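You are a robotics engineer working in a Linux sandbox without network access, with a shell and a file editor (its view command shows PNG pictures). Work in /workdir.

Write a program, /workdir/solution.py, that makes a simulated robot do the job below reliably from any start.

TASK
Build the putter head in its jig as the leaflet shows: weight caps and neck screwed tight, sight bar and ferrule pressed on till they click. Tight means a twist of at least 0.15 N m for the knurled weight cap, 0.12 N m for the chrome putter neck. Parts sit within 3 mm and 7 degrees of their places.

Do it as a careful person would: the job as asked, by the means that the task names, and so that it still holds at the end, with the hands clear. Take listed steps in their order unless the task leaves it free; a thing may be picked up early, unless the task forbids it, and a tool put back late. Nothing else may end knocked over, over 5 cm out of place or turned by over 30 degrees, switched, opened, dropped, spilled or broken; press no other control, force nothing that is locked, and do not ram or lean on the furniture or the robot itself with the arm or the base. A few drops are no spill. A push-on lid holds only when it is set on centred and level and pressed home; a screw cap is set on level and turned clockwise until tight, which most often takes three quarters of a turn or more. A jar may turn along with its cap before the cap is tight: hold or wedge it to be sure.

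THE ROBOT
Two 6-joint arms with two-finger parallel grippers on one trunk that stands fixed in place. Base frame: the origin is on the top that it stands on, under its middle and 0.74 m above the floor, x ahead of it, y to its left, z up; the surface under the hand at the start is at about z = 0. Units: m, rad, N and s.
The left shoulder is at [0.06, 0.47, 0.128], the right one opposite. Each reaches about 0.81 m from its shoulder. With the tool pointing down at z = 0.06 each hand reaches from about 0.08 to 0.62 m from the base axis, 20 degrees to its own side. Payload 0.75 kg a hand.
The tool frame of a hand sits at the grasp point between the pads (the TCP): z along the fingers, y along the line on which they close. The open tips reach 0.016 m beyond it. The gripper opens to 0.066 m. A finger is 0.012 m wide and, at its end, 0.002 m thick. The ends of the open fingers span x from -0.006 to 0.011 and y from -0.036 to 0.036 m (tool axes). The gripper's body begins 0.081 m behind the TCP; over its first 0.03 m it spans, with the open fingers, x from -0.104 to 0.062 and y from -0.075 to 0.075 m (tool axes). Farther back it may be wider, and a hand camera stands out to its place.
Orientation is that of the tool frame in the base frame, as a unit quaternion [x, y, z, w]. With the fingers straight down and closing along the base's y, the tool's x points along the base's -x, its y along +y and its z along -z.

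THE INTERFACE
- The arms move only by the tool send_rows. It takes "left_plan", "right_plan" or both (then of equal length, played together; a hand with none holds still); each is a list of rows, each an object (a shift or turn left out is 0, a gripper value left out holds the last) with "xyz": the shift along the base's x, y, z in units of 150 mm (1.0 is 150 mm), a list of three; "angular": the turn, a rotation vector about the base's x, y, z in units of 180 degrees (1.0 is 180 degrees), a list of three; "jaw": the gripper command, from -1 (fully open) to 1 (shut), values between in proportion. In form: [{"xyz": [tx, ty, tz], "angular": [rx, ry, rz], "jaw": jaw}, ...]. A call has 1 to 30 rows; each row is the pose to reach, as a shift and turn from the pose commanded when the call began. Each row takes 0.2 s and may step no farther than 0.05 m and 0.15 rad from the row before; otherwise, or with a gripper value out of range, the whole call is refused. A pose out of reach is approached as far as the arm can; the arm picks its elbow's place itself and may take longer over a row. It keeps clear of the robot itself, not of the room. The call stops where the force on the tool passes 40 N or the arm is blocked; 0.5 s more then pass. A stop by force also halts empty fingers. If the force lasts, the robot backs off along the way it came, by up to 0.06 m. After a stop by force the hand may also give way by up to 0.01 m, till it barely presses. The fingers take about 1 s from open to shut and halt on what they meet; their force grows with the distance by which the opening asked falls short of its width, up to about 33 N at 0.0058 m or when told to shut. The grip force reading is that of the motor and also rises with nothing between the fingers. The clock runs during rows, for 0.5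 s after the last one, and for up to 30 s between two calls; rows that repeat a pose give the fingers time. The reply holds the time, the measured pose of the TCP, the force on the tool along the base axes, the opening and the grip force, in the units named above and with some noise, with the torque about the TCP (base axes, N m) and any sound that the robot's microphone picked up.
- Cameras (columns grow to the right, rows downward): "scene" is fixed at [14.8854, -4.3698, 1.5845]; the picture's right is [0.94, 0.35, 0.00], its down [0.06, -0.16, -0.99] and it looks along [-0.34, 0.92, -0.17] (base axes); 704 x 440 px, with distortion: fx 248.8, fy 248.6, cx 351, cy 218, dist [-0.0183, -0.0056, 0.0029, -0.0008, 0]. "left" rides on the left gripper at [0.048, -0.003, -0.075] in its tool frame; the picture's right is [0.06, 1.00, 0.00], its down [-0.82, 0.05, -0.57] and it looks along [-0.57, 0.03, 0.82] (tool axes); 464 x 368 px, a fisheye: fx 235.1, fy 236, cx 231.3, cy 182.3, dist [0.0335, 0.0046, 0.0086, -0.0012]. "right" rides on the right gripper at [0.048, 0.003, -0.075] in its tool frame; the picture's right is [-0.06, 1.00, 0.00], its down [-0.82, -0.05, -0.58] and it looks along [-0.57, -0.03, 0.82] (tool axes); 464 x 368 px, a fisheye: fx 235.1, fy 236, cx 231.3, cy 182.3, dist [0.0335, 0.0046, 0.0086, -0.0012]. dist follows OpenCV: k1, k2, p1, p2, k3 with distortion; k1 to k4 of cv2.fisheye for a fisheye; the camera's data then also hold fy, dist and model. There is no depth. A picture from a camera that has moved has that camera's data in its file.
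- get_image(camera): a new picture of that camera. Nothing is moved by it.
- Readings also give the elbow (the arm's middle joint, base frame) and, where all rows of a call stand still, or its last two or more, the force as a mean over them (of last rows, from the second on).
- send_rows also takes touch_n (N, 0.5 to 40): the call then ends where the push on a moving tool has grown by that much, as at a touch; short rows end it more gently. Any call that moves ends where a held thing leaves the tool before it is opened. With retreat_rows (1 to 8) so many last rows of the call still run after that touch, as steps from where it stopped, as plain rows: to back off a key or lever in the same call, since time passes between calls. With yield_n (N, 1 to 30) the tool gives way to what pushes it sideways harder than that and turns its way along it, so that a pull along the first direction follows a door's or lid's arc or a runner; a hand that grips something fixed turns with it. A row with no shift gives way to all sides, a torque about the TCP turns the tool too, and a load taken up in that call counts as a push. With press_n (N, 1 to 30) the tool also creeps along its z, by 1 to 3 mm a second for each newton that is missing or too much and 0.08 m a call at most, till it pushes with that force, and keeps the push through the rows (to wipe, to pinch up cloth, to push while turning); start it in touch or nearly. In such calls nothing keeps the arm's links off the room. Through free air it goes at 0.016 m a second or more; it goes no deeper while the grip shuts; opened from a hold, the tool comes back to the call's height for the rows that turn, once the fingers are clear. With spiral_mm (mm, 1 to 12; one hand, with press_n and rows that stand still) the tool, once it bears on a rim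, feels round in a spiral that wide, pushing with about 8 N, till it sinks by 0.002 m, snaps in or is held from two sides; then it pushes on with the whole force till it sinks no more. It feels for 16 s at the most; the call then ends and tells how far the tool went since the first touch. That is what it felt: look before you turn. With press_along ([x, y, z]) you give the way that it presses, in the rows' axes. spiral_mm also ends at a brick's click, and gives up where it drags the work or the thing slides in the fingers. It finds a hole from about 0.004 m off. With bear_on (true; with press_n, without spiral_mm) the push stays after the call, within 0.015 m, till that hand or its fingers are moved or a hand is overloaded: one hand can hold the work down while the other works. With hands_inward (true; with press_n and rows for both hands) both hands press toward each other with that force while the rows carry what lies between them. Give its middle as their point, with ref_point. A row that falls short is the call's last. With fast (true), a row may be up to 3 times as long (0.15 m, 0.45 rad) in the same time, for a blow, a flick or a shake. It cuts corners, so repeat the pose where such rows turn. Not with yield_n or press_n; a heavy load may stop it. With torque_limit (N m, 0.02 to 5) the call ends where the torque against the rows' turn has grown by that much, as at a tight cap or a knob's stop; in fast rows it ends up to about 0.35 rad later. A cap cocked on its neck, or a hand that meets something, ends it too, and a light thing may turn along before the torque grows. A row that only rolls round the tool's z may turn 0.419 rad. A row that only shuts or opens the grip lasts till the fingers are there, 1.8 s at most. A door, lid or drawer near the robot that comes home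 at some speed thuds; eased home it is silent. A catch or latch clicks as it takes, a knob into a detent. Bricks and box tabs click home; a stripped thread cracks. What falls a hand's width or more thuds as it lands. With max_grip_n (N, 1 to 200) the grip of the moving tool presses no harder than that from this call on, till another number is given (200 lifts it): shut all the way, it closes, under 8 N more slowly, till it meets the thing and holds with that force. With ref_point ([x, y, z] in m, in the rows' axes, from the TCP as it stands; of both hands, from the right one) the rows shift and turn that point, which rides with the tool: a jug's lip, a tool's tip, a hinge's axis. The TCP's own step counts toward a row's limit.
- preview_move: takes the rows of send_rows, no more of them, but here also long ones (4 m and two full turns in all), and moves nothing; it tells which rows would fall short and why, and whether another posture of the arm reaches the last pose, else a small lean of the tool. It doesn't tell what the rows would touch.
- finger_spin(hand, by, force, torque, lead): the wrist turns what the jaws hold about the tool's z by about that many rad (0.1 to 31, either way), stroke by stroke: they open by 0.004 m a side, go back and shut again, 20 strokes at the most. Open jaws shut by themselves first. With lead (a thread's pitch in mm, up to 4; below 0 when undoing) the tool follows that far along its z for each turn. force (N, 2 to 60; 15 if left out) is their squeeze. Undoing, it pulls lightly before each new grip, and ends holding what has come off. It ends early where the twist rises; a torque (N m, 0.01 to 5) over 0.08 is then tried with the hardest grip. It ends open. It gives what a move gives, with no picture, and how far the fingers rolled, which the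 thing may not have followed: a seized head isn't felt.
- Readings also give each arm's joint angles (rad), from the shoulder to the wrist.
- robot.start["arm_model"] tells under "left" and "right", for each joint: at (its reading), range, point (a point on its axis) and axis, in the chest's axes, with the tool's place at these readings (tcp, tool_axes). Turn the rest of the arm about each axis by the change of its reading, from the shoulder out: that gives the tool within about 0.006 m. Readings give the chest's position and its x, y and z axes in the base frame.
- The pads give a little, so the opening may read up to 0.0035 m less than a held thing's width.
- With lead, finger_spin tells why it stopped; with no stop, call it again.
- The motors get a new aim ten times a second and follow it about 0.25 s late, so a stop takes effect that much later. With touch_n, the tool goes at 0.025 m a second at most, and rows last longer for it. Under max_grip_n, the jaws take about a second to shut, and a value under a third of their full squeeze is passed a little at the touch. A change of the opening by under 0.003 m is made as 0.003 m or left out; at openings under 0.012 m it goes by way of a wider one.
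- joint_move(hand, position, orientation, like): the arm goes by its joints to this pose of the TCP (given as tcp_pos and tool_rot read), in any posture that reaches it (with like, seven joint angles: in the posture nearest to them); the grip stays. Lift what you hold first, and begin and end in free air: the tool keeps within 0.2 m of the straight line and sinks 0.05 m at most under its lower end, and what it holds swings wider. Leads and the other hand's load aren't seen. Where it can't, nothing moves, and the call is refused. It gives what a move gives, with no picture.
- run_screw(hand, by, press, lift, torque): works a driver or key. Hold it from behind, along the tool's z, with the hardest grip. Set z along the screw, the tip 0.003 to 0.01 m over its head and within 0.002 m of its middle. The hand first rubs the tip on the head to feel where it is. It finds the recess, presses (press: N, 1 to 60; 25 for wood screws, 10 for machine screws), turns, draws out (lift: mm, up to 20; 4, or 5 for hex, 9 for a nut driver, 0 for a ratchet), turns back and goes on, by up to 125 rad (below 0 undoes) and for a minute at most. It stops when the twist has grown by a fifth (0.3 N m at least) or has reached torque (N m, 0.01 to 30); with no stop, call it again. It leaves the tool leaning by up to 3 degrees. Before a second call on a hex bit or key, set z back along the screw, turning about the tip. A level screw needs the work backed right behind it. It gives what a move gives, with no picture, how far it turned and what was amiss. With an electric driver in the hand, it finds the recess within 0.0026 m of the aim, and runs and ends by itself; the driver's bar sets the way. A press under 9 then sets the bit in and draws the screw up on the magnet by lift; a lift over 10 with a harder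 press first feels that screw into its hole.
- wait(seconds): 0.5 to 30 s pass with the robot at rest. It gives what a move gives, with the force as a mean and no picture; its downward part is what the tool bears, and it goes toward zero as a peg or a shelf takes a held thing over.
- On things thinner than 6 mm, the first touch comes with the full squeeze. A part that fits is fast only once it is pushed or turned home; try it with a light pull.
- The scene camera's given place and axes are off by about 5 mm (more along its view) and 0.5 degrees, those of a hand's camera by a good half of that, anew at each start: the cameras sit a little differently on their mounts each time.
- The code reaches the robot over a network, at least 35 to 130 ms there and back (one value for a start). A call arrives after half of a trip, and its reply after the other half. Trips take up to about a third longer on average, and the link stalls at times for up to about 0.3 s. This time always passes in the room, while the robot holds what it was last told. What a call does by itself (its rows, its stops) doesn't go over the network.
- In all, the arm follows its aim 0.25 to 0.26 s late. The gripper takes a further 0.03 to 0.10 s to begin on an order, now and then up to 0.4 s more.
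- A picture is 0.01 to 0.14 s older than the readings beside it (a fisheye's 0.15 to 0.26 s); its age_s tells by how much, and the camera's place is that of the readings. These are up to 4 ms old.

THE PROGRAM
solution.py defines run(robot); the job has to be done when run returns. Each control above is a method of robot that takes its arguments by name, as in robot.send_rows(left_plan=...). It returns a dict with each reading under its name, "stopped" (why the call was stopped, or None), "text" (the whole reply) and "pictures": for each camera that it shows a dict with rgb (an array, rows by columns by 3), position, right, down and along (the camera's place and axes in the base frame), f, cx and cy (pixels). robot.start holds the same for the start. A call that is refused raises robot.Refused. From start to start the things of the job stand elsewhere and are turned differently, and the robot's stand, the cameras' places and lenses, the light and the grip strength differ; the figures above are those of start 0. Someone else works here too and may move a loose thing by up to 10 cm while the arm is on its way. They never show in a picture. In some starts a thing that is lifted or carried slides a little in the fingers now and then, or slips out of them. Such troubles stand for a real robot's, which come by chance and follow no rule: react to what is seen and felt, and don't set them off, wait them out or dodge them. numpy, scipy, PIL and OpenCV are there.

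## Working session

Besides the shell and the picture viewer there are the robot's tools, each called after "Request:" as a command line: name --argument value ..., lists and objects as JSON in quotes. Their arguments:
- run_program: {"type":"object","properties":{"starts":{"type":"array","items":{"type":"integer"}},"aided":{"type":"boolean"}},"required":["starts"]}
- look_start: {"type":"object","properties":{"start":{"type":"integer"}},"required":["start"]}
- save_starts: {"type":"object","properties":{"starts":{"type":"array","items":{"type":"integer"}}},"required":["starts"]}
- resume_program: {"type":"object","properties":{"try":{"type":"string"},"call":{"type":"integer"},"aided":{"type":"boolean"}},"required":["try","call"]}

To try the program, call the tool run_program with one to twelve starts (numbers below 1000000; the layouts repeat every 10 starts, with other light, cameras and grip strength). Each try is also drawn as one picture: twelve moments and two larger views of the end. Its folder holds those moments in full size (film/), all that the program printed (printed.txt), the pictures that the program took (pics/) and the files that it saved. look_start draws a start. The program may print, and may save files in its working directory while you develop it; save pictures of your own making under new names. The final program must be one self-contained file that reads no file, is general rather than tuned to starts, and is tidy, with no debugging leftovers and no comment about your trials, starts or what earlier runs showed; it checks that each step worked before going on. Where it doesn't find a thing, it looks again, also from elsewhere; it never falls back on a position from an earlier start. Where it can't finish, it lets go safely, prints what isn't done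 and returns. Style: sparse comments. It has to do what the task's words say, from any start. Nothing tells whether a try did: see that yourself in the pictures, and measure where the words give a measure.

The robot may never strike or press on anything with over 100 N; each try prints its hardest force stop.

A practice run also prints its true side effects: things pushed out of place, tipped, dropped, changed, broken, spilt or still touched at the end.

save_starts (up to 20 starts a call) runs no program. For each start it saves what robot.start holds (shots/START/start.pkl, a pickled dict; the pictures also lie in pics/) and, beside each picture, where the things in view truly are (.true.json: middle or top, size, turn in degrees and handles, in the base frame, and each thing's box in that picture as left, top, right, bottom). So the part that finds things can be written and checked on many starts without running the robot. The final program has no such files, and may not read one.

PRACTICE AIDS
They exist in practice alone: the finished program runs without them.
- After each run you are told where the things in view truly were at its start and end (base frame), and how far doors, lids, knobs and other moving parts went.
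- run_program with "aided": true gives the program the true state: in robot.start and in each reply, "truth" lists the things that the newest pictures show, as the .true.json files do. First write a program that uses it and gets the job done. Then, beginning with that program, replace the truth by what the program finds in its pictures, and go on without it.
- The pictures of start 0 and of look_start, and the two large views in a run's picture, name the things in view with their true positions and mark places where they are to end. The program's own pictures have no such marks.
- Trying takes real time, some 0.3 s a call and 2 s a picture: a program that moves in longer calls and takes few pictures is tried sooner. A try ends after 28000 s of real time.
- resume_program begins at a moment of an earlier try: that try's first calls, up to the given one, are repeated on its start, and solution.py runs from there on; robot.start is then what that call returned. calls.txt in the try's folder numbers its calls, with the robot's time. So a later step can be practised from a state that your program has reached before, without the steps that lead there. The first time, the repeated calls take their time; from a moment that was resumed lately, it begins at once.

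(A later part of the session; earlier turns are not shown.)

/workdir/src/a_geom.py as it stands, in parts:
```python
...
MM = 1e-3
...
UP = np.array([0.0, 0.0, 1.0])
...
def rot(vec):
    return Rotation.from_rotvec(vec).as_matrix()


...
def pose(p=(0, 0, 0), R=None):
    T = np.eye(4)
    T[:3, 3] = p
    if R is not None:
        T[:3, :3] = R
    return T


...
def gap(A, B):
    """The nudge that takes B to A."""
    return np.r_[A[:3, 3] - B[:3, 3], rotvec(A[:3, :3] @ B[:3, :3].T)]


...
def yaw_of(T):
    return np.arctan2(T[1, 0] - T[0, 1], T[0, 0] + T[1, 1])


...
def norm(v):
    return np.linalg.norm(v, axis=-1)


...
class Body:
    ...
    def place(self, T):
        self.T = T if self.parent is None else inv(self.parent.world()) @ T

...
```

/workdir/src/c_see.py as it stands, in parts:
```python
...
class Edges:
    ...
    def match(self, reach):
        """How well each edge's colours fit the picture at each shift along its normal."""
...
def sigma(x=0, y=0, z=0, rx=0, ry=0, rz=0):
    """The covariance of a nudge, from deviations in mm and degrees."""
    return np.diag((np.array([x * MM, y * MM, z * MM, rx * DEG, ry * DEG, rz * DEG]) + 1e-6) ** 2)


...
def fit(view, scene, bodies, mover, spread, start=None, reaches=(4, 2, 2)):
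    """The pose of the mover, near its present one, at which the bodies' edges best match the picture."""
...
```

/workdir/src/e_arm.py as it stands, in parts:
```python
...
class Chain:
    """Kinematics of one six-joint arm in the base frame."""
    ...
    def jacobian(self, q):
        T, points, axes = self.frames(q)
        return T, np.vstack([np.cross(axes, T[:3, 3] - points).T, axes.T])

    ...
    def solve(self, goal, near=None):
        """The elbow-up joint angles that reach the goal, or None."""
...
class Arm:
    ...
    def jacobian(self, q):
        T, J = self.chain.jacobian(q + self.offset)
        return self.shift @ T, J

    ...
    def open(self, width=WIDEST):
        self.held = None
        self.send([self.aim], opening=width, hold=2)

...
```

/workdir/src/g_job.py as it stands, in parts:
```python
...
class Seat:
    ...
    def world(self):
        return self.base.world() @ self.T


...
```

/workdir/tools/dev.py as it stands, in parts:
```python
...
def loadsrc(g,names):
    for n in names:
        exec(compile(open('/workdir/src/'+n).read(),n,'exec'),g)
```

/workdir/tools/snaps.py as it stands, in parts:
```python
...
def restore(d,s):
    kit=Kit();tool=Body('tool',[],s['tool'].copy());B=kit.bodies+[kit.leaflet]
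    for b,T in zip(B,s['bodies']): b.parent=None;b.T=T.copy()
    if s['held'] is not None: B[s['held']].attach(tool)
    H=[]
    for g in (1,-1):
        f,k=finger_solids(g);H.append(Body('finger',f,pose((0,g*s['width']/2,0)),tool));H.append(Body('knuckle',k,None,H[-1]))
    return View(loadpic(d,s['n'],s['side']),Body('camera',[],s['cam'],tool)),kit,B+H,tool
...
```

```bash
cd /workdir && for s in 1 7 8; do echo "--- $s"; awk '/STEP 11/,/STEP 13/' runs/011_start$s/notes.txt | grep -E "plan |PROBE|descended|push|PROUD|truth free|TROUBLE|STEP|REPLY|set down|hand vs|spin" | cut -c1-150 | head -22; done
```

```text
--- 1
#1003 === STEP 11 neck
#1003 plan neck right lean 0 cost 0.45 True (316.8 -443.9 38.2 y-6.7 t0.0) (253.2 -173.8 69.4 y60.4 t0.0)
#1014  in hand vs plan [0.02 0.06 0.50 | -0.24 0.18 -0.21]
#1027 PROBE neck [0.00 0.00 0.00 | 0.00 0.00 0.00] -> [-0.59 0.10 -2.45 | -0.72 0.51 -0.03] [-2.5 -2.6  4.5]
#1028 descended neck 7.24 [-1.7 -2.7 19.6]
#1030 REPLY finger_spin None | fingers rolled: 2.827 / strokes: 5
#1030 spin (253.4 -174.8 62.8 y-120.7 t0.4) 66.00 [-0.02  0.1   0.47]
#1031 REPLY finger_spin the grip shut on nothing | fingers rolled: 0.0 / strokes: 0 / stopped: the grip shut on nothing
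#1031 spin (247.0 -173.8 51.8 y-120.9 t1.3) 26.00 [0.18 0.03 0.2 ]
#1033 TROUBLE neck Failed("the right arm can't reach")
#1035 STEP FAILED neck the right arm can't reach
#1035 === STEP 12 ferrule
#1035 plan ferrule right lean 0 cost 0.67 True (312.5 -503.9 29.2 y-6.7 t0.0) (254.5 -171.5 103.0 y60.5 t0.0)
#1047  in hand vs plan [-0.39 0.15 -0.66 | -0.53 -0.01 0.34]
#1068 PROBE ferrule [0.00 0.00 0.00 | 0.00 0.00 0.00] -> [0.18 1.08 2.18 | 0.13 0.16 -0.06] [-4.4 -6.4 14.8]
#1072 PROBE ferrule [0.47 0.84 0.00 | 0.00 0.00 0.00] -> [0.48 1.75 -2.25 | -0.50 0.62 -0.10] [-2.8 -5.1  9. ]
#1073 descended ferrule -4.46 [1.  0.6 7.1]
#1074  push 6 [ 253.95 -170.88   77.  ] [-0.6  0.1 15.6] 12.50
#1075 REPLY send_rows None | heard: snap
#1075  push 12 [ 253.75 -171.29   70.03] [ 1.5  4.6 18.6] 11.70
#1076  push 18 [ 252.32 -173.84   57.71] [ 1.3  2.9 25.9] 11.00
#1077 REPLY send_rows stopped in row 3 (right hand): the force on the tool passed its limit at 46 N (the readings are from after the stop); the comman
--- 7
#3268 === STEP 11 neck
#3268 plan neck right lean 0 cost 0.45 True (342.0 -403.3 38.2 y13.3 t0.0) (250.8 -175.3 69.4 y59.9 t0.0)
#3276  in hand vs plan [-0.69 0.14 -0.97 | -0.55 -0.01 -0.03]
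#3287 PROBE neck [0.00 0.00 0.00 | 0.00 0.00 0.00] -> [-0.21 -0.41 -4.50 | -1.04 0.18 -0.17] [-1.   0.2  2. ]
#3288 descended neck 3.31 [-0.4 -0.9 15.3]
#3290 REPLY finger_spin the grip shut on nothing | fingers rolled: 2.635 / strokes: 3 / stopped: the grip shut on nothing
#3290 spin (247.6 -170.5 54.8 y-117.1 t2.1) 29.20 [0.02 0.2  0.13]
#3292 TROUBLE neck Failed("the right arm can't reach")
#3294 STEP FAILED neck the right arm can't reach
#3294 === STEP 12 ferrule
#3294 plan ferrule right lean 0 cost 0.67 True (358.5 -461.2 29.2 y13.3 t0.0) (252.3 -172.1 103.0 y59.8 t0.0)
#3303  in hand vs plan [-0.53 -0.08 -0.11 | 0.27 0.03 0.57]
#3315 PROBE ferrule [0.00 0.00 0.00 | 0.00 0.00 0.00] -> [-0.41 0.30 -2.99 | -0.61 0.66 -0.03] [-1.3 -1.4  4.2]
#3316 descended ferrule 3.65 [-0.1 -0.6 16.9]
#3317  push 6 [ 251.47 -174.53   85.48] [-0.3 -1.  14.4] 12.40
#3318 REPLY send_rows None | heard: snap
#3318  push 12 [ 250.97 -175.06   84.16] [ 0.5  1.6 22.2] 12.40
#3319  push 18 [ 249.43 -177.98   68.73] [ 3.5  7.2 17.3] 11.60
#3320  push 24 [ 242.07 -190.07   42.67] [-0.1  1.7 21. ] 5.90
#3321 REPLY send_rows stopped in row 4 (right hand): the force on the tool passed its limit at 45 N (the readings are from after the stop); the comman
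#3326 PROBE ferrule [0.47 0.84 0.00 | 0.00 0.00 0.00] -> [0.66 1.81 -3.10 | -0.54 0.74 0.31] [-1.5 -1.5 -1.8]
#3327 descended ferrule -0.06 [ 0.9  0.2 -0.8]
--- 8
#3159 === STEP 11 neck
#3159 plan neck right lean 0 cost 0.45 True (296.3 -413.5 38.2 y16.8 t0.0) (254.0 -175.5 69.4 y59.9 t0.0)
#3168  in hand vs plan [-0.50 0.19 -0.47 | -0.16 0.18 -0.26]
#3177 PROBE neck [0.00 0.00 0.00 | 0.00 0.00 0.00] -> [-0.68 -0.68 -3.53 | -0.73 0.27 0.07] [-2.3 -3.5  2. ]
#3178 descended neck 6.14 [-2.7 -4.  19.9]
#3180 REPLY finger_spin it turns too hard, or the strokes slip, at about 0.10 N m | fingers rolled: 3.264 / strokes: 4 / stopped: it turns too hard, o
#3180 spin (252.1 -173.6 62.1 y-67.5 t0.2) 66.00 [ 0.    0.04 -0.1 ]
#3185 PROUD neck 0.63 [0.04 -0.02 4.40 | -0.06 -0.01 0.00]
#3185   truth free neck (254.0 -175.8 43.6 y150.0 t0.1) true [ 252. -175.   74.] yaw 85.0 tilt 0, est-true [ 2.  -0.8  0.4]
#3185 TROUBLE neck Failed("the neck isn't home")
#3188 plan neck right lean 0 cost 0.42 True (254.0 -175.8 73.8 y60.0 t0.1) (254.0 -175.7 69.4 y60.0 t0.0)
#3197  in hand vs plan [0.13 -0.32 -0.40 | 0.69 0.45 -0.22]
#3220 PROBE neck [0.00 0.00 0.00 | 0.00 0.00 0.00] -> [0.25 -0.43 -3.03 | -0.63 0.88 -0.21] [ -3.2 -10.    7.2]
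#3221 descended neck 6.61 [ -4.  -10.6  26.8]
#3223 REPLY finger_spin the twist at the wrist rose to the torque asked for | fingers rolled: 0.454 / strokes: 2 / stopped: the twist at the wrist ros
#3223 spin (257.6 -174.5 75.4 y34.6 t9.8) 66.00 [ 0.02  0.   -0.05]
#3228 PROUD neck 0.59 [-0.08 -0.05 2.60 | 0.08 -0.05 -0.00]
#3228   truth free neck (253.9 -175.2 41.8 y149.7 t0.1) true [ 251. -175.   74.] yaw 61.0 tilt 0, est-true [ 2.8 -0.2 -1.5]
#3228 TROUBLE neck Failed("the neck isn't home")
#3231 plan neck right lean 0 cost 0.46 True (253.8 -175.2 71.9 y59.7 t0.1) (253.9 -175.3 69.4 y59.7 t0.0)
#3239  in hand vs plan [-0.52 -0.42 -0.71 | 0.05 0.09 0.21]
#3257 PROBE neck [0.00 0.00 0.00 | 0.00 0.00 0.00] -> [-0.06 -0.40 -4.35 | 0.15 0.18 0.21] [-2.4 -3.   3.1]
```

```bash
cd /workdir && python3 - <<'E'
import pickle
for s in (1,7,8):
    L=pickle.load(open(f'runs/011_start{s}/log.pkl','rb'))
    print(s,[(x['n'],x['tag'][:6]) for x in L['snaps'] if 'neck' in x['tag']][:10])
E
python3 tools/snaps.py 11:8 3161r,3163r,3168r,3172r,3174r,3185r,3190r,3228r 4 3 160 20 310 200
```

```text
1 [(1005, 'locate'), (1007, 'locate'), (1014, 'locate'), (1018, 'over n'), (1020, 'over n'), (1022, 'over n')]
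7 [(3270, 'locate'), (3272, 'locate'), (3276, 'locate'), (3280, 'over n'), (3282, 'over n'), (3284, 'over n')]
8 [(3161, 'locate'), (3163, 'locate'), (3168, 'locate'), (3172, 'over n'), (3174, 'over n'), (3176, 'over n'), (3185, 'free n'), (3190, 'locate'), (3192, 'locate'), (3197, 'locate')]
```

View /workdir/view/a.png

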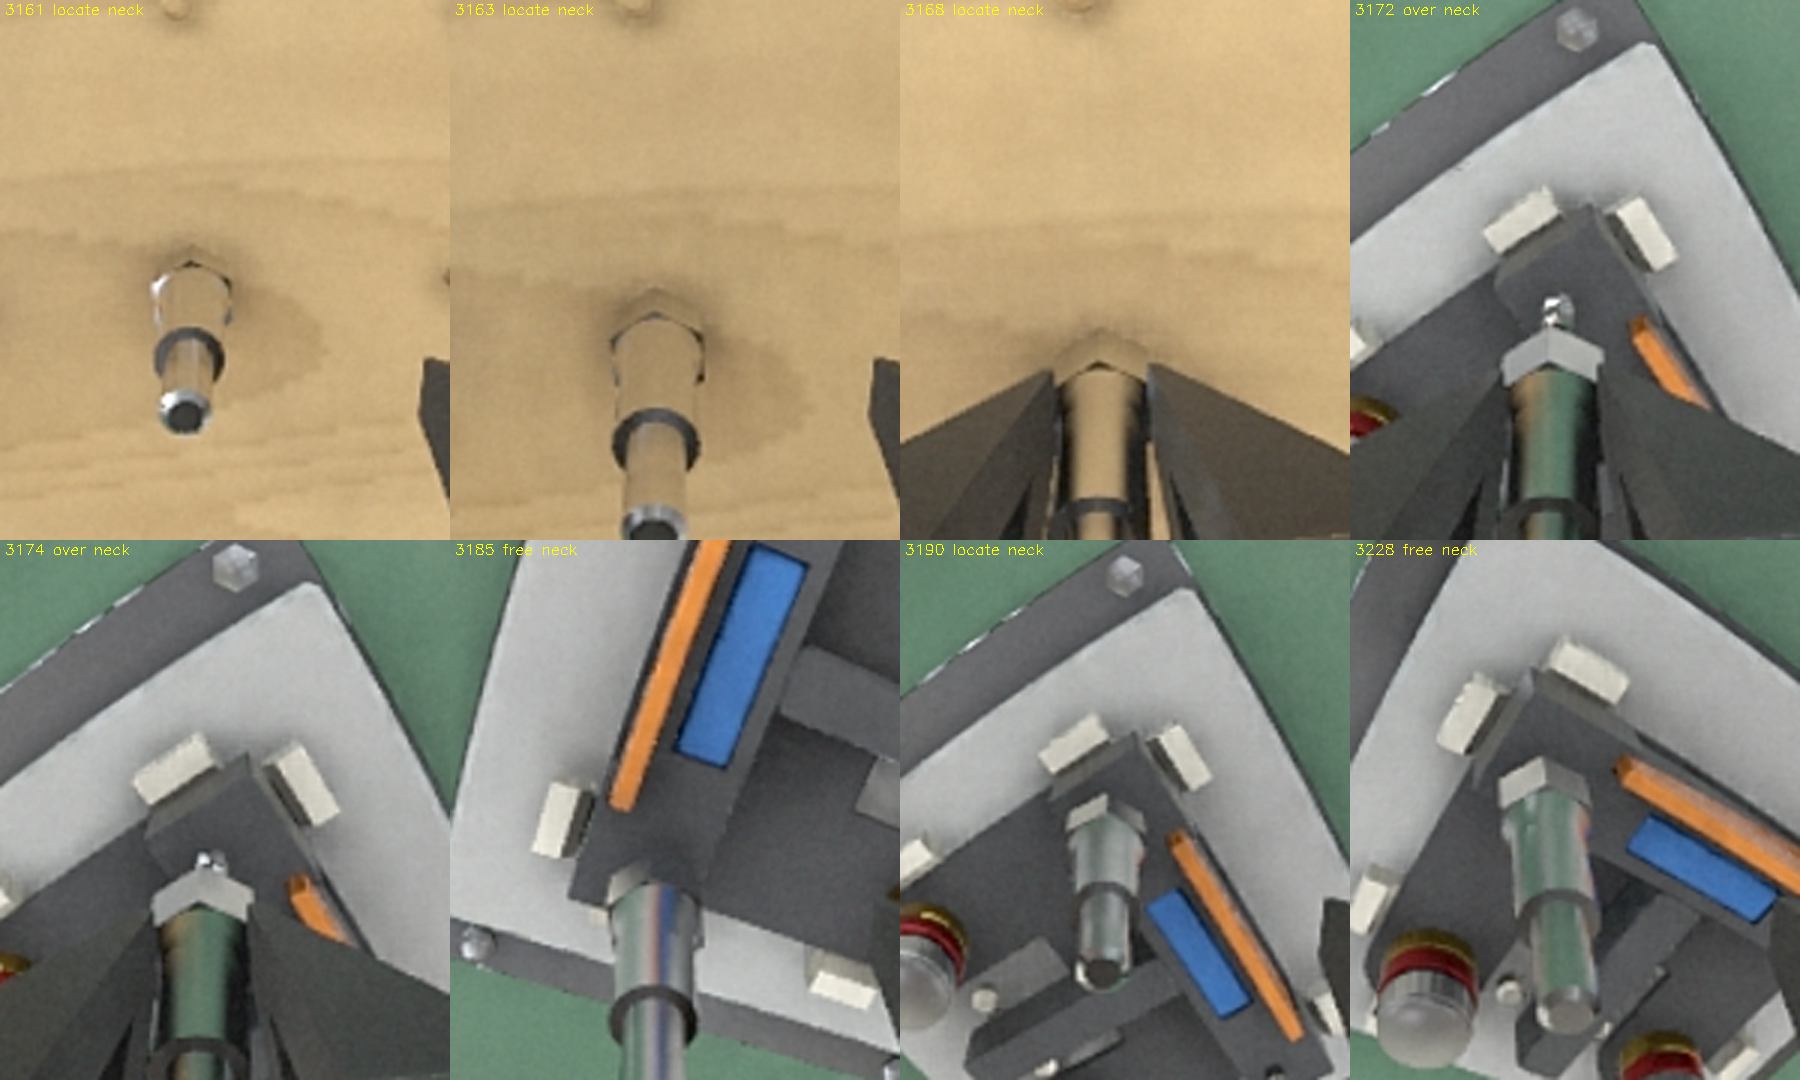

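```bash
cd /workdir && for s in 1 2 3 5 7 8; do echo "--- $s"; awk '/STEP 2 /,/STEP 3 /' runs/011_start$s/notes.txt | grep -E "plan |PROBE|descended|push|PROUD|truth free|TROUBLE|REPLY|tamp|hand vs" | sed 's/face insert//; s/0.00 | 0.00 0.00 0.00//' | cut -c1-130 | head -19; done
```

```text
--- 1
#234 plan  left lean 20 cost 4.15 True (173.8 212.7 40.8 y-98.6 t20.0) (242.8 -126.4 53.8 y-89.7 t20.0)
#247  in hand vs plan [1.82 -0.37 -0.68 | 0.19 -0.26 -0.07]
#266 PROBE  [0.00 0.00 ] -> [0.15 0.54 0.91 | 0.63 0.08 -0.09] [-1.   2.4  4.1]
#283 PROBE  [0.72 0.00 ] -> [0.41 -1.46 -0.28 | -0.15 0.09 0.16] [ 0.7 -1.1  6.8]
#292 PROBE  [-0.72 -0.00 ] -> [-0.68 -0.46 -0.35 | -0.32 0.25 0.27] [-3.7 11.3  1.3]
#301 PROBE  [0.36 0.63 ] -> [2.07 -0.89 1.52 | 0.49 0.16 0.14] [-3.   8.6  6.4]
#310 PROBE  [-0.36 -0.63 ] -> [-0.22 0.01 -1.39 | 0.23 0.33 -0.01] [ 0.5 -2.   3.4]
#317 PROBE  [-0.36 0.62 ] -> [-0.26 -2.04 -0.17 | 0.02 0.49 0.08] [-3.3  9.5  2.5]
#326 PROBE  [0.36 -0.62 ] -> [0.60 -1.20 -0.33 | -0.25 0.14 0.14] [-2.6  7.7  1.7]
#338 PROBE  [1.44 0.01 ] -> [2.18 -1.54 1.76 | 0.29 -0.09 -0.04] [-2.2  6.3  5.8]
#350 PROBE  [-1.44 -0.01 ] -> [-0.25 -0.09 0.87 | -0.29 -0.10 0.18] [-0.6  4.5  3.8]
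#365 PROBE  [1.09 0.63 ] -> [0.66 -0.04 -4.09 | 0.47 -0.02 0.03] [-0.1  1.5  2.7]
#366 descended  3.27 [0.  1.3 6.6]
#371 PROUD  0.74 [0.02 0.01 0.95 | 0.06 0.07 0.02]
#371   truth free  (241.5 -128.3 18.0 y-89.6 t0.1) true [ 239. -131.   29.] yaw -90.0 tilt 0, est-true [2.5 2.7 0.5]
--- 2
#215 plan  left lean 20 cost 3.89 True (115.0 202.4 40.8 y-63.4 t20.0) (193.5 -123.0 53.8 y-89.9 t20.0)
#224  in hand vs plan [0.88 0.03 -1.52 | -0.18 0.01 0.05]
#246 PROBE  [0.00 0.00 ] -> [-0.01 -1.36 1.18 | -0.10 0.75 0.31] [-1.8  7.2  5.7]
#255 PROBE  [0.72 -0.00 ] -> [0.89 -1.53 0.87 | -0.19 0.44 0.27] [-2.7  7.8  3.8]
#265 PROBE  [-0.72 0.00 ] -> [0.90 -1.78 1.21 | 0.04 0.14 0.13] [-1.8  7.9  1.9]
#275 PROBE  [0.36 0.62 ] -> [-0.77 2.87 -6.44 | 1.34 0.47 0.07] [-2.7  9.2  0.6]
#276 descended  4.92 [  2.6 -10.9   2.2]
#281 PROUD  0.89 [-0.03 -0.03 0.35 | 0.03 -0.02 -0.10]
#281   truth free  (193.0 -126.4 17.3 y-90.2 t0.0) true [ 189. -129.   29.] yaw -90.0 tilt 0, est-true [ 4.   2.6 -0.2]
--- 3
#207 plan  left lean 20 cost 3.99 True (109.1 216.8 40.8 y-86.9 t20.0) (243.4 -127.4 53.8 y-90.1 t20.0)
#216  in hand vs plan [0.20 -0.08 0.47 | 0.02 -0.29 0.23]
#228 PROBE  [0.00 0.00 ] -> [0.06 -1.19 0.64 | 0.24 -0.49 -0.25] [-4.1 11.4  5.2]
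#237 PROBE  [0.72 -0.00 ] -> [-0.14 0.97 -3.63 | 0.59 0.16 -0.27] [-1.1  0.6  2.8]
#238 descended  4.08 [ 2.8 -9.3  5.4]
#243 PROUD  0.89 [-0.03 -0.10 0.04 | -0.06 -0.01 -0.03]
#243   truth free  (241.7 -129.8 17.0 y-89.9 t0.1) true [ 240. -130.   29.] yaw -90.0 tilt 0, est-true [ 1.7  0.2 -0.5]
--- 5
#59 plan  left lean 20 cost 3.97 True (291.2 127.8 40.8 y-79.7 t20.0) (244.0 -122.8 53.8 y-90.8 t20.0)
#70  in hand vs plan [-0.19 -0.20 -0.25 | -0.27 -0.36 -0.09]
#89 PROBE  [0.00 0.00 ] -> [0.43 -1.55 -0.41 | 0.30 0.20 0.05] [-3.8  8.1  1.6]
#101 PROBE  [0.72 -0.01 ] -> [0.46 1.09 -4.34 | 0.51 0.21 -0.20] [-4.8 12.8 -0.6]
#102 descended  3.86 [ 2.9 -9.7  1.8]
#107 PROUD  0.91 [-0.01 0.14 -0.00 | 0.12 0.01 0.23]
#107   truth free  (246.3 -128.5 17.0 y-90.5 t0.1) true [ 240. -130.   29.] yaw -90.0 tilt 0, est-true [ 6.3  1.5 -0.5]
--- 7
#229 plan  left lean 20 cost 3.97 True (143.7 229.2 40.8 y-92.0 t20.0) (237.0 -124.8 53.8 y-90.2 t20.0)
#241  in hand vs plan [0.61 -0.21 -0.41 | -0.36 -0.18 0.66]
#259 PROBE  [0.00 0.00 ] -> [0.28 1.27 -3.60 | 1.00 0.19 0.00] [-3.4  8.9 -1. ]
#260 descended  5.05 [  5.3 -14.4  -0.1]
#265 PROUD  0.63 [-0.03 0.43 1.58 | -0.30 -0.03 0.21]
#265   truth free  (239.6 -129.3 18.6 y-90.1 t0.3) true [ 239. -130.   29.] yaw -90.0 tilt 0, est-true [0.7 0.7 1.1]
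#273 tamp [0.89 -0.97 1.42 | 0.02 -0.19 -0.00] [ 0.3  0.5 11.5]
#274  push 6 [ 240.62 -130.02   41.4 ] [-0.4  0.2 11.2] 0.00
#275  push 12 [ 240.43 -130.16   41.22] [ 1.1  4.3 26.8] 0.00
#276 REPLY send_rows stopped in row 4 (right hand): the force on the tool passed its limit at 45 N (the readings are from after th
#276 tamped [1.07 -2.05 1.25 | -0.15 -0.39 0.15] [-0.4 -0.5  0.8]
#280 PROUD  0.68 [0.01 0.03 3.41 | 0.06 0.03 -0.06]
#280   truth free  (239.7 -129.0 20.4 y-90.6 t0.1) true [ 239. -130.   29.] yaw -90.0 tilt 0, est-true [0.7 1.  2.9]
#284 tamp [-0.05 -0.28 1.51 | -0.06 0.13 0.21] [ 0.2 -0.7 11.1]
#285  push 6 [ 239.68 -129.04   41.55] [ 1.1  2.  11.8] 0.00
#286  push 12 [ 239.61 -129.17   41.45] [ 1.6  5.5 27. ] 0.00
#287 REPLY send_rows stopped in row 4 (right hand): the force on the tool passed its limit at 44 N (the readings are from after th
#287 tamped [0.08 -1.10 1.47 | -0.10 -0.02 0.29] [-0.3 -1.4  0.2]
#291 PROUD  0.71 [0.01 0.03 3.67 | 0.07 0.03 -0.07]
--- 8
#209 plan  left lean 20 cost 4.17 True (140.8 253.2 40.8 y-103.0 t20.0) (240.3 -126.9 53.8 y-90.2 t20.0)
#218  in hand vs plan [0.44 -0.23 -0.90 | -0.02 -0.19 -0.02]
#227 PROBE  [0.00 0.00 ] -> [0.88 -1.55 0.79 | 0.07 0.46 0.23] [-3.1  6.1  3. ]
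#237 PROBE  [0.72 -0.00 ] -> [0.69 0.30 -0.90 | 0.52 0.33 0.13] [0.1 0.7 2. ]
#248 PROBE  [-0.72 0.00 ] -> [0.41 -0.82 1.44 | -0.26 0.17 0.36] [ 1.2 -1.   3.2]
#266 PROBE  [0.36 0.62 ] -> [0.66 -0.32 0.44 | 0.63 -0.36 -0.40] [-3.5  9.8  3.3]
#272 PROBE  [-0.36 -0.62 ] -> [-0.02 -1.68 0.35 | 0.65 -0.06 -0.13] [-1.3  6.2  4.1]
#280 PROBE  [-0.36 0.62 ] -> [0.52 -1.22 -0.16 | -0.49 0.09 0.06] [-2.6 10.9  4.9]
#291 PROBE  [0.36 -0.62 ] -> [0.75 -0.62 -0.16 | -0.25 0.06 -0.10] [-3.3 10.6  4.4]
#298 PROBE  [1.44 -0.00 ] -> [0.92 -0.35 0.14 | 0.03 -0.71 -0.11] [-2.6  8.7  4.4]
#315 PROBE  [-1.44 0.00 ] -> [-2.19 -1.58 0.19 | 0.01 0.26 0.02] [-1.9  3.7  5.3]
#323 PROBE  [1.09 0.63 ] -> [0.74 1.55 -5.26 | 0.64 0.27 0.20] [ 0.3 -3.5  2.1]
#324 descended  5.37 [  3.4 -11.3   4. ]
#329 PROUD  0.87 [-0.03 0.03 -0.98 | -0.03 -0.03 -0.00]
#329   truth free  (242.3 -130.4 16.0 y-90.3 t0.0) true [ 240. -129.   29.] yaw -90.0 tilt 0, est-true [ 2.3 -1.4 -1.5]
```

```bash
cd /workdir && grep -n -B5 -A3 "left the tool" runs/011_start*/notes.txt | grep -v "^--" | sed 's/runs.011_start//; s/.notes.txt.[0-9]*./ /' | cut -c1-170; echo; grep -h "^#[0-9]* hold" runs/011_start*/notes.txt | python3 -c "
import sys,re
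n=0
for l in sys.stdin:
    m=re.match(r'#(\d+) hold (.*?) ([\d.]+) \[(.*?)\] slid ([\d.]+) \[(.*?)\]',l);n+=1
    if float(m[5])>float(m[3])+.1 and int(m[1])<1200: print(l.strip()[:150])
print(n)" | head -30
```

```text
3 #402 shut 24.00 [0.06 -0.48 -0.33 | -0.14 0.11 -0.30] [-1.  -2.8  4.3]
3 #403 orient right peg board 0.78 [0.07 0.17 -0.05 | -0.04 -0.04 -0.04] global [-0.09 -0.30 0.09 | 0.01 0.01 0.04]
3 #403 locate brass ring 0.58 [0.15 0.25 -0.00 | -0.00 -0.00 -0.06]
3 #403   truth locate brass ring (259.6 -270.3 8.0 y150.7 t0.0) true [ 257. -272.   12.] yaw -90.0 tilt 0, est-true [ 2.6  1.7 -0. ]
3 #403  in hand vs plan [-0.25 -0.03 -0.37 | -0.03 -0.19 -0.28]
3 #404 REPLY send_rows stopped in row 6 (right hand): the held thing left the tool; the commanded pose is now the measured one | stopped in row 6 (right hand): the held t
3 #404 TROUBLE brass ring Lost('the brass ring slipped out of the fingers')
3 #405 STEP FAILED brass ring the brass ring slipped out of the fingers
3 #405 === STEP 5 red ring
3 #521 orient left plate rest 0.75 [-0.19 -0.57 -0.11 | 0.35 -0.06 -0.18] global [0.05 -0.61 0.25 | 0.48 0.28 -0.19]
3 #521 locate crown plate 0.62 [-0.51 0.01 0.00 | 0.00 0.00 -0.43]
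3 #521   truth locate crown plate (154.1 219.2 16.3 y-86.6 t0.0) true [190. 221.  20.] yaw -87.0 tilt 0, est-true [-1.   0.3  0.5]
3 #521  in hand vs plan [-0.53 0.06 -1.43 | -0.51 -0.23 0.06]
3 #523 route left 0 4.00 19.99
3 #524 REPLY send_rows stopped in row 8 (left hand): the held thing left the tool; the commanded pose is now the measured one | stopped in row 8 (left hand): the held thi
3 #524 TROUBLE crown plate Lost('the crown plate slipped out of the fingers')
3 #525 STEP FAILED crown plate the crown plate slipped out of the fingers
3 #525 === STEP 10 sight bar
5 #2615  push 24 [ 252.44 -180.31   54.04] [ 4.   6.5 23.9] 11.00
5 #2616 REPLY send_rows stopped in row 4 (right hand): the force on the tool passed its limit at 51 N (the readings are from after the stop); the commanded pose is now th
5 #2619 orient right jig 0.32 [0.13 0.09 -0.10 | 0.04 -0.03 0.03] global [0.32 -0.25 -0.85 | 0.25 -0.12 0.04]
5 #2619 TROUBLE ferrule Failed("the jig isn't seen")
5 #2620 route right 0 3.05 20.50
5 #2621 REPLY send_rows stopped in row 7 (right hand): the held thing left the tool; the commanded pose is now the measured one | stopped in row 7 (right hand): the held 
5 #2622 STEP FAILED ferrule the ferrule slipped out of the fingers
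5 #2622 route right 0 0.06 8.59
5 #2623 Traceback (most recent call last):

#51 hold damper 0.50 [-0.20 0.15 0.95 | 0.02 1.44 -0.08] slid 0.64 [-0.73 0.16 2.45 | 0.04 0.87 -0.16] 8.60
#46 hold damper 0.58 [-0.05 0.07 -0.14 | 0.01 -0.94 0.01] slid 0.72 [-0.99 0.03 1.03 | -0.01 2.21 0.07] 8.40
#350 hold brass ring 0.42 [0.00 0.03 0.42 | 0.00 -0.00 -0.00] slid 0.61 [-1.64 -0.03 2.76 | 0.00 0.06 -0.00] 23.20
#383 hold brass ring 0.42 [0.00 0.07 0.56 | 0.01 -0.02 0.00] slid 0.57 [-0.03 0.12 5.05 | -0.01 0.02 -0.00] 24.30
#418 hold brass ring 0.47 [-0.00 0.05 0.03 | -0.00 0.02 0.00] slid 0.58 [-0.95 0.05 1.73 | -0.02 -0.01 -0.00] 24.30
#961 hold red ring 0.41 [0.00 0.01 0.01 | 0.00 -0.01 -0.00] slid 0.55 [1.24 -0.07 -1.99 | -0.00 -0.02 0.00] 23.20
#1026 hold red ring 0.22 [0.00 -0.03 0.53 | 0.00 -0.00 -0.00] slid 0.50 [2.22 -0.16 -5.70 | 0.00 -0.03 -0.00] 23.00
#1054 hold red ring 0.28 [-0.00 -0.14 -0.56 | -0.01 -0.00 -0.00] slid 0.54 [0.60 0.10 -5.15 | 0.01 -0.02 -0.00] 21.90
#44 hold damper 0.36 [-0.05 0.04 0.43 | 0.01 0.40 -0.06] slid 0.62 [-1.63 0.07 2.66 | 0.03 -2.02 -0.08] 8.60
#257 hold brass ring 0.57 [-0.00 0.01 0.09 | -0.00 0.02 -0.00] slid 0.67 [-1.49 0.01 2.05 | 0.01 0.09 -0.00] 23.30
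#294 hold brass ring 0.42 [0.00 0.06 1.38 | 0.01 -0.03 0.00] slid 0.69 [-1.24 -0.04 5.79 | -0.01 0.12 -0.00] 23.10
#331 hold brass ring 0.39 [0.00 0.13 0.69 | 0.01 -0.01 -0.00] slid 0.68 [-1.89 0.22 6.06 | 0.01 0.13 0.00] 24.60
#123 hold brass ring 0.55 [-0.00 -0.10 0.51 | 0.00 0.00 -0.00] slid 0.71 [-1.37 -0.11 2.43 | 0.00 0.11 -0.00] 23.80
#152 hold brass ring 0.46 [0.00 -0.11 0.40 | -0.01 -0.00 -0.00] slid 0.58 [-0.74 -0.29 3.27 | -0.01 0.09 0.00] 23.70
#363 hold brass ring 0.44 [-0.00 -0.04 0.02 | -0.01 -0.01 0.00] slid 0.64 [-2.09 0.03 2.91 | 0.02 0.07 0.00] 24.60
#397 hold brass ring 0.26 [0.00 -0.08 0.61 | -0.01 -0.02 0.00] slid 0.62 [0.37 0.34 4.50 | 0.03 0.03 0.00] 24.50
#473 hold brass ring 0.50 [-0.00 -0.15 0.27 | 0.00 -0.01 -0.00] slid 0.61 [-1.49 -0.17 2.48 | -0.00 0.06 0.00] 24.60
#504 hold brass ring 0.36 [0.00 -0.20 1.13 | -0.01 0.01 0.00] slid 0.69 [-2.30 0.02 4.68 | -0.02 0.10 0.00] 23.00
#534 hold brass ring 0.43 [-0.00 -0.17 0.65 | -0.01 0.01 -0.00] slid 0.68 [-2.22 -0.00 3.89 | -0.00 0.06 0.00] 23.00
#653 hold brass ring 0.48 [-0.00 0.00 0.14 | -0.00 0.02 -0.00] slid 0.59 [-0.96 0.22 2.22 | 0.00 0.04 -0.00] 23.00
#687 hold brass ring 0.43 [-0.00 -0.02 -1.21 | 0.00 0.03 -0.00] slid 0.64 [-1.56 -0.16 3.29 | -0.02 0.15 0.00] 24.60
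#715 hold brass ring 0.36 [-0.00 -0.09 0.03 | 0.00 0.01 0.00] slid 0.63 [-0.59 0.46 3.82 | 0.04 -0.01 -0.00] 24.50
#749 hold brass ring 0.47 [0.00 -0.17 0.64 | -0.02 0.00 0.00] slid 0.59 [-1.71 0.15 3.37 | 0.00 -0.00 -0.00] 24.50
#780 hold brass ring 0.50 [-0.00 -0.12 0.81 | -0.01 0.02 0.00] slid 0.63 [-1.74 -0.01 3.39 | -0.01 0.01 0.00] 23.00
#863 hold brass ring 0.39 [-0.00 -0.05 0.05 | -0.00 0.00 -0.00] slid 0.63 [-2.48 -0.00 3.52 | -0.01 0.03 0.00] 24.30
#1142 hold brass ring 0.44 [-0.00 -0.07 -0.21 | -0.01 0.02 0.00] slid 0.63 [-1.22 0.31 2.28 | 0.02 0.02 0.00] 23.20
#50 hold damper 0.56 [-0.08 0.03 0.44 | 0.01 0.30 -0.02] slid 0.79 [-1.77 0.00 2.59 | -0.00 -2.17 -0.09] 8.30
#377 hold brass ring 0.60 [-0.00 -0.09 0.11 | -0.01 0.02 -0.00] slid 0.75 [-1.28 0.00 1.98 | 0.02 0.11 0.00] 23.90
#654 hold brass ring 0.57 [-0.00 -0.09 0.03 | -0.01 0.01 -0.00] slid 0.68 [-1.10 -0.05 1.52 | -0.00 0.12 -0.00] 24.70
#818 hold weight cap 0.47 [0.00 -0.02 -0.05 | 0.00 0.00 -0.00] slid 0.59 [1.30 0.17 -3.26 | 0.03 -0.06 0.00] 22.10
```

```bash
cd /workdir && python3 tools/snaps.py 11:3 40r,40,44r,44,257r,257,294r,294 4 3 150 40 310 200; grep -E "^#(25[0-9]|29[0-4]) " runs/011_start3/notes.txt | grep -E "truth|hand|shut|hold" | cut -c1-170
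```

```text
#252 shut 24.00 [-0.14 -0.20 -0.16 | -0.10 0.04 -0.07] [0.6 0.6 2.8]
#253   truth locate brass ring (260.5 -330.3 8.0 y120.6 t0.0) true [ 257. -332.   12.] yaw -89.0 tilt 0, est-true [ 3.5  1.7 -0. ]
#253  in hand vs plan [-0.50 -0.17 -0.29 | 0.06 -0.19 -0.13]
#257 hold brass ring 0.57 [-0.00 0.01 0.09 | -0.00 0.02 -0.00] slid 0.67 [-1.49 0.01 2.05 | 0.01 0.09 -0.00] 23.30
#257   truth over brass ring (318.7 -166.5 58.4 y120.2 t0.3) true [ 315. -169.   64.] yaw -81.0 tilt 1, est-true [ 3.8  2.5 -1.6]
#259 hold brass ring 0.66 [-0.00 -0.01 -0.03 | -0.00 0.04 -0.00] slid 0.67 [-0.32 -0.01 0.46 | -0.01 0.03 0.00] 23.30
#259   truth over brass ring (319.0 -167.6 49.9 y120.3 t0.0) true [ 316. -170.   56.] yaw -81.0 tilt 0, est-true [ 3.   2.4 -2.1]
#290   truth locate brass ring (318.9 -168.4 21.8 y120.3 t0.0) true [ 317. -170.   22.] yaw -83.0 tilt 0, est-true [1.9 1.6 3.8]
#290  in hand vs plan [0.54 0.05 -0.16 | -0.16 0.66 0.10]
#294 hold brass ring 0.42 [0.00 0.06 1.38 | 0.01 -0.03 0.00] slid 0.69 [-1.24 -0.04 5.79 | -0.01 0.12 -0.00] 23.10
#294   truth over brass ring (321.0 -167.2 55.2 y119.8 t0.3) true [ 318. -169.   61.] yaw -84.0 tilt 0, est-true [ 3.   1.8 -1.8]
```

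View /workdir/view/a.png

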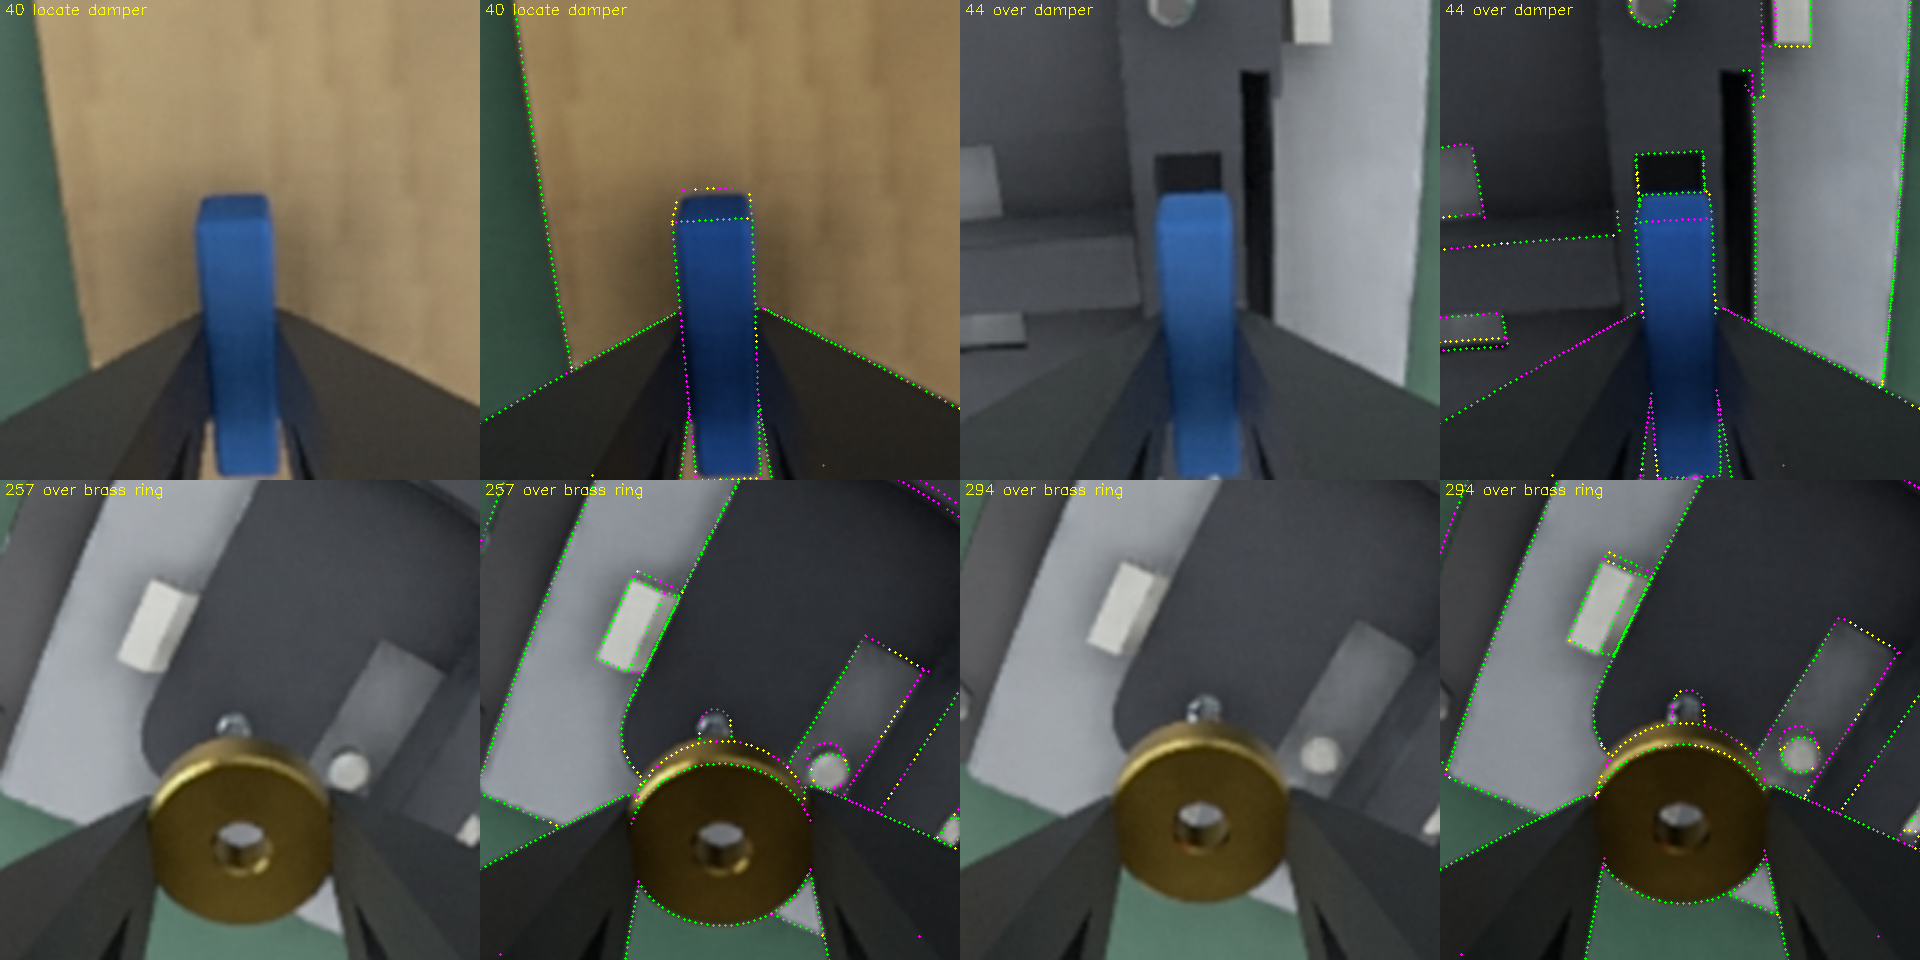

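```bash
cd /workdir && cat > tools/slides.py <<'E'
import pickle,sys,glob,numpy as np
KEY = {"frame": "frame", "face insert": "insert", "damper": "damper", "brass ring": "brass", "red ring": "red weight", "weight cap": "cap","crown plate": "crown", "sight bar": "sight", "neck": "neck", "ferrule": "ferrule"}
for d in sorted(glob.glob(f'runs/{int(sys.argv[1]):03d}_*')):
    L=pickle.load(open(d+'/log.pkl','rb'));out=[];ref=None;seen=set()
    for s in L['snaps']:
        k,name=s['tag'].split(' ',1)
        c=[t for t in s['truth'] if KEY[name] in t['name']]
        if not c: continue
        tip=s['tool'][:3,3]+s['tool'][:3,2]*0.012
        t=min(c,key=lambda t:np.linalg.norm(np.array(t['centre'])-tip));dz=(s['tool'][2,3]-t['centre'][2])*1e3
        if k=='locate': ref=(dz,t['tilt']) if s['width']<0.036 else None
        elif k in('over','down') and ref:
            out.append(f"{name[:5]}#{s['n']}:{dz-ref[0]:+.0f}"+(f"/{t['tilt']}°" if t['tilt']>1 else ''));ref=None
    print(d[-6:],' '.join(out[:int(sys.argv[2])]))
E
python3 tools/slides.py 11 30
```

```text
start1 frame#27:+1 dampe#51:+2 face #251:+1 brass#388:+0 brass#414:+1 red r#452:+1 red r#499:+1 weigh#540:-0 weigh#594:+3 crown#628:-0 crown#650:+2 sight#687:+2 neck#1018:+0 ferru#1051:+0
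start2 frame#18:+1 dampe#46:-0 face #228:+2 brass#300:-0 brass#327:+1 brass#383:-0 brass#414:-0 brass#598:+0 red r#658:+0 red r#816:-1 red r#980:-1 red r#1163:-1 red r#1201:+0 weigh#1234:+1 weigh#1271:+1 weigh#1321:+1 weigh#1345:-0 weigh#1366:+0 weigh#1388:+0 weigh#1410:+0 weigh#1430:+0 weigh#1450:+0 weigh#1474:-0 weigh#1496:+0 weigh#1517:-1 crown#1542:-0 sight#1595:+1 sight#1822:+2 sight#2052:-1 sight#2275:+1
start3 frame#15:+1 dampe#44:+1 face #220:+2 brass#257:+0 brass#294:+0 brass#331:+0 red r#417:+0 red r#446:+1 weigh#470:-0 weigh#497:+0
start5 frame#16:+1 dampe#41:+0 face #74:+2 brass#123:+1 brass#152:+0 brass#185:+1 brass#363:+2 brass#397:+0 brass#427:+0 brass#471:+0 brass#504:-0 brass#534:+1 brass#569:+0/2° brass#687:+0 brass#715:-0 brass#749:-0 brass#780:+0 brass#863:+0 red r#892:+0 red r#932:+0 weigh#958:+0 weigh#991:+2 crown#1040:-1 crown#1062:+2 sight#1236:+2 sight#1408:+1 sight#1561:+1 sight#1713:-0 sight#1881:+0 sight#2058:+0
start7 frame#21:+2 dampe#49:+1 face #245:+2 face #319:+0 face #550:+0 face #736:-0 face #821:+0 brass#988:+0 brass#1019:+0 brass#1060:+0 brass#1140:+1 brass#1305:+1 brass#1351:+0 brass#1400:-1 red r#1461:+1 red r#1486:+0 weigh#1515:+0 weigh#1550:+1 crown#1588:-0 crown#1607:+1 sight#1669:+2 sight#1810:-1 sight#1970:+1 sight#2131:-1 sight#2279:-1 sight#2458:-0 sight#2614:-1 sight#2783:-1 sight#2945:-1 sight#3132:-1
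start8 frame#19:+1 dampe#50:+1 face #222:+2 brass#344:+0 brass#377:+1 brass#405:-1 brass#472:-0 brass#654:+1 brass#696:-0 red r#724:+0 red r#748:+1 weigh#780:+0 weigh#814:+1 weigh#979:+1 crown#1007:-1 crown#1029:+3 crown#1435:+1 sight#1726:+1 sight#1860:-0 sight#2025:+0 sight#2211:-0 sight#2359:+0 sight#2528:-1 sight#2692:-0 sight#2833:-1 sight#2985:-1 neck#3172:+1 neck#3201:+4/10° neck#3243:+0/13° neck#3280:+1/13°
```

```bash
cd /workdir && cat > tools/tstiff.py <<'E'
import sys;sys.path.insert(0,'/workdir/tools')
from dev import *
import re
loadsrc(globals(),['a_geom.py','b_models.py','c_see.py','d_find.py','e_arm.py'])
np.set_printoptions(suppress=True,linewidth=200,precision=2)
rows=[]
for d in sorted(glob.glob('/workdir/runs/011_*')):
    L=pickle.load(open(d+'/log.pkl','rb'));ch=Chain(L['start'],'right')
    ns=[int(re.match(r'#(\d+)',l)[1]) for l in open(d+'/notes.txt') if ' push ' in l]
    for n in ns:
        if n-1 not in ns: continue
        a,b=L['calls'][n-2][2],L['calls'][n-1][2];k=L['calls'][n-1][1]
        if 'right_plan' not in k or b['stopped']: continue
        qa,qb=(np.array(r['right_joint angles'])[Chain.JOINTS] for r in (a,b))
        T,J=ch.jacobian(qb);r=k['right_plan'][-1];dd=np.r_[np.array(r['xyz'])*.15,np.array(r['angular'])*np.pi]
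        dlead=np.linalg.solve(J,dd)-(qb-qa)
        dt=J.T@(np.r_[b['right_ft_force'],b['right_wrist_torque']]-np.r_[a['right_ft_force'],a['right_wrist_torque']])
        if np.abs(qb-qa).max()<0.02: rows.append((dlead,dt))
A=np.array([r[0] for r in rows]);B=np.array([r[1] for r in rows]);print(len(A))
for j in range(6): print(j,'lead rms',A[:,j].std().round(4),A[:,j].mean().round(4),'K',(-(A[:,j]@B[:,j])/(A[:,j]@A[:,j])).round(1))
print(np.c_[A[:8]*1e3,B[:8]])
E
python3 tools/tstiff.py
```

```text
147
0 lead rms 0.0012 -0.0003 K 24.6
1 lead rms 0.0101 0.0225 K 254.2
2 lead rms 0.0076 0.0168 K 215.2
3 lead rms 0.0024 -0.0008 K 24.9
4 lead rms 0.0057 -0.0024 K 61.4
5 lead rms 0.0017 -0.0003 K -0.4
[[  0.1   15.73   7.35  -3.62  -1.7   -4.16   0.58  -2.69  -1.4    0.26   0.03  -0.01]
 [  0.02   1.63  16.91  -0.22   1.53   2.17   0.14  -1.26  -2.41   0.25  -0.97   0.11]
 [ -2.34  31.41  38.23   4.49 -12.53   0.5    0.52  -9.75  -7.77   0.25   0.24  -0.02]
 [ -0.28  21.04  10.43  -3.63  -0.66   3.16   0.24  -5.6   -3.11   0.06   0.66  -0.01]
 [ -0.05  14.21  10.16   0.14   0.75  -3.19   0.82  -3.1   -2.3    0.29  -0.24   0.04]
 [ -0.72  15.93  11.28  -0.01  -1.15  -0.15  -0.81  -3.47  -3.18  -0.32  -0.57   0.06]
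 [  0.55  14.27  10.31  -2.4    1.31  -0.16  -0.65  -2.36  -2.18  -0.28  -0.42   0.  ]
 [  0.06  13.56  11.64  -0.9   -1.27  -0.33  -0.08  -3.    -1.84  -0.09   0.15  -0.02]]
```

```bash
cd /workdir && cat > tools/thold.py <<'E'
"""in-hand fits against truth: thold.py name [name..]"""
import sys;sys.path.insert(0,'/workdir/tools')
from snaps import *
np.set_printoptions(suppress=True,linewidth=200,precision=2)
KEY = {"frame": "frame", "face insert": "insert", "damper": "damper", "brass ring": "brass", "red ring": "red weight", "weight cap": "cap","crown plate": "crown", "sight bar": "sight", "neck": "neck", "ferrule": "ferrule"}
HALF={"frame":17.5,"face insert":11.5,"damper":7,"brass ring":4,"red ring":4,"weight cap":6,"crown plate":4.2,"sight bar":5,"neck":31,"ferrule":7.5}
MID={"crown plate":35}
_L={}
def cases(name,runs=('011',),per=8):
    out=[]
    for d in sorted(sum([glob.glob(f'/workdir/runs/{r}_*') for r in runs],[])):
        if d not in _L: _L[d]=pickle.load(open(d+'/log.pkl','rb'))['snaps']
        k=0;run=0
        for s in _L[d]:
            run=run+1 if s['tag'].startswith('over') else 0
            if s['tag']!='over '+name or run>3 or k>=per: continue
            c=[t for t in s['truth'] if KEY[name] in t['name']];f=[t for t in s['truth'] if 'frame' in t['name']]
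            if not c or not f: continue
            t=min(c,key=lambda t:norm(np.array(t['centre'])-s['tool'][:3,3]))
            off=(s['bodies'][1][:3,3]-f[0]['centre'])*[1,1,0]
            if t['tilt']>1 or norm(off)>0.012 or (name!='frame' and abs(f[0]['centre'][2]-0.0315)>0.001): continue
            k+=1;out.append((d,s,np.array(t['centre'])+off))
    return out
def setup(d,s,true,name,solids=None):
    v,kit,scene,tool=restore(d,s);p=(kit.bodies)[s['held']]
    if solids: p.solids=solids
    T=p.world();R=rot(UP*yaw_of(T));p.place(pose(true-R@np.array([0,MID.get(name,0),HALF[name]])*MM,R))
    return v,scene,p
def evaluate(name,solids=None,C=None,sp=None,label=''):
    E=[]
    for d,s,true in C or cases(name):
        v,scene,p=setup(d,s,true,name,solids)
        m=fit(v,scene,[p],p,sp if sp is not None else sigma(2,0.5,2,0.1,0.3,0.2))
        E.append(np.r_[gap(m.T,p.T)[:3]/MM,m.share])
    E=np.array(E);print(f'{name:12s}',label,len(E),'mean',E.mean(0),'sd',E.std(0))
    return E
if __name__=='__main__':
    for n in sys.argv[1:] or KEY: evaluate(n)
E
time python3 tools/thold.py
```

```text
frame         18 mean [-0.02 -0.01 -0.54  0.68] sd [0.07 0.03 0.35 0.05]
face insert   20 mean [ 0.03 -0.13 -0.57  0.71] sd [0.41 0.52 0.88 0.06]
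damper        11 mean [-0.7   0.17  0.87  0.65] sd [0.49 0.44 0.54 0.09]
brass ring    46 mean [-0.57 -0.    0.53  0.64] sd [0.91 0.29 0.83 0.05]
red ring      38 mean [-0.45 -0.2   0.01  0.65] sd [0.39 0.39 0.44 0.04]
weight cap    33 mean [-0.2   0.05 -0.32  0.62] sd [0.47 0.41 0.54 0.04]
crown plate   12 mean [ 1.09 -0.08 -1.91  0.79] sd [0.75 0.55 0.41 0.02]
sight bar     27 mean [ 0.15 -0.23 -0.76  0.78] sd [0.65 0.7  0.39 0.05]
neck          12 mean [ 0.31  0.28 -0.17  0.49] sd [0.51 0.27 0.6  0.09]
ferrule       11 mean [0.35 0.19 0.23 0.55] sd [0.61 0.45 0.56 0.09]
real	0m12.927s
user	0m11.570s
sys	0m0.392s
```

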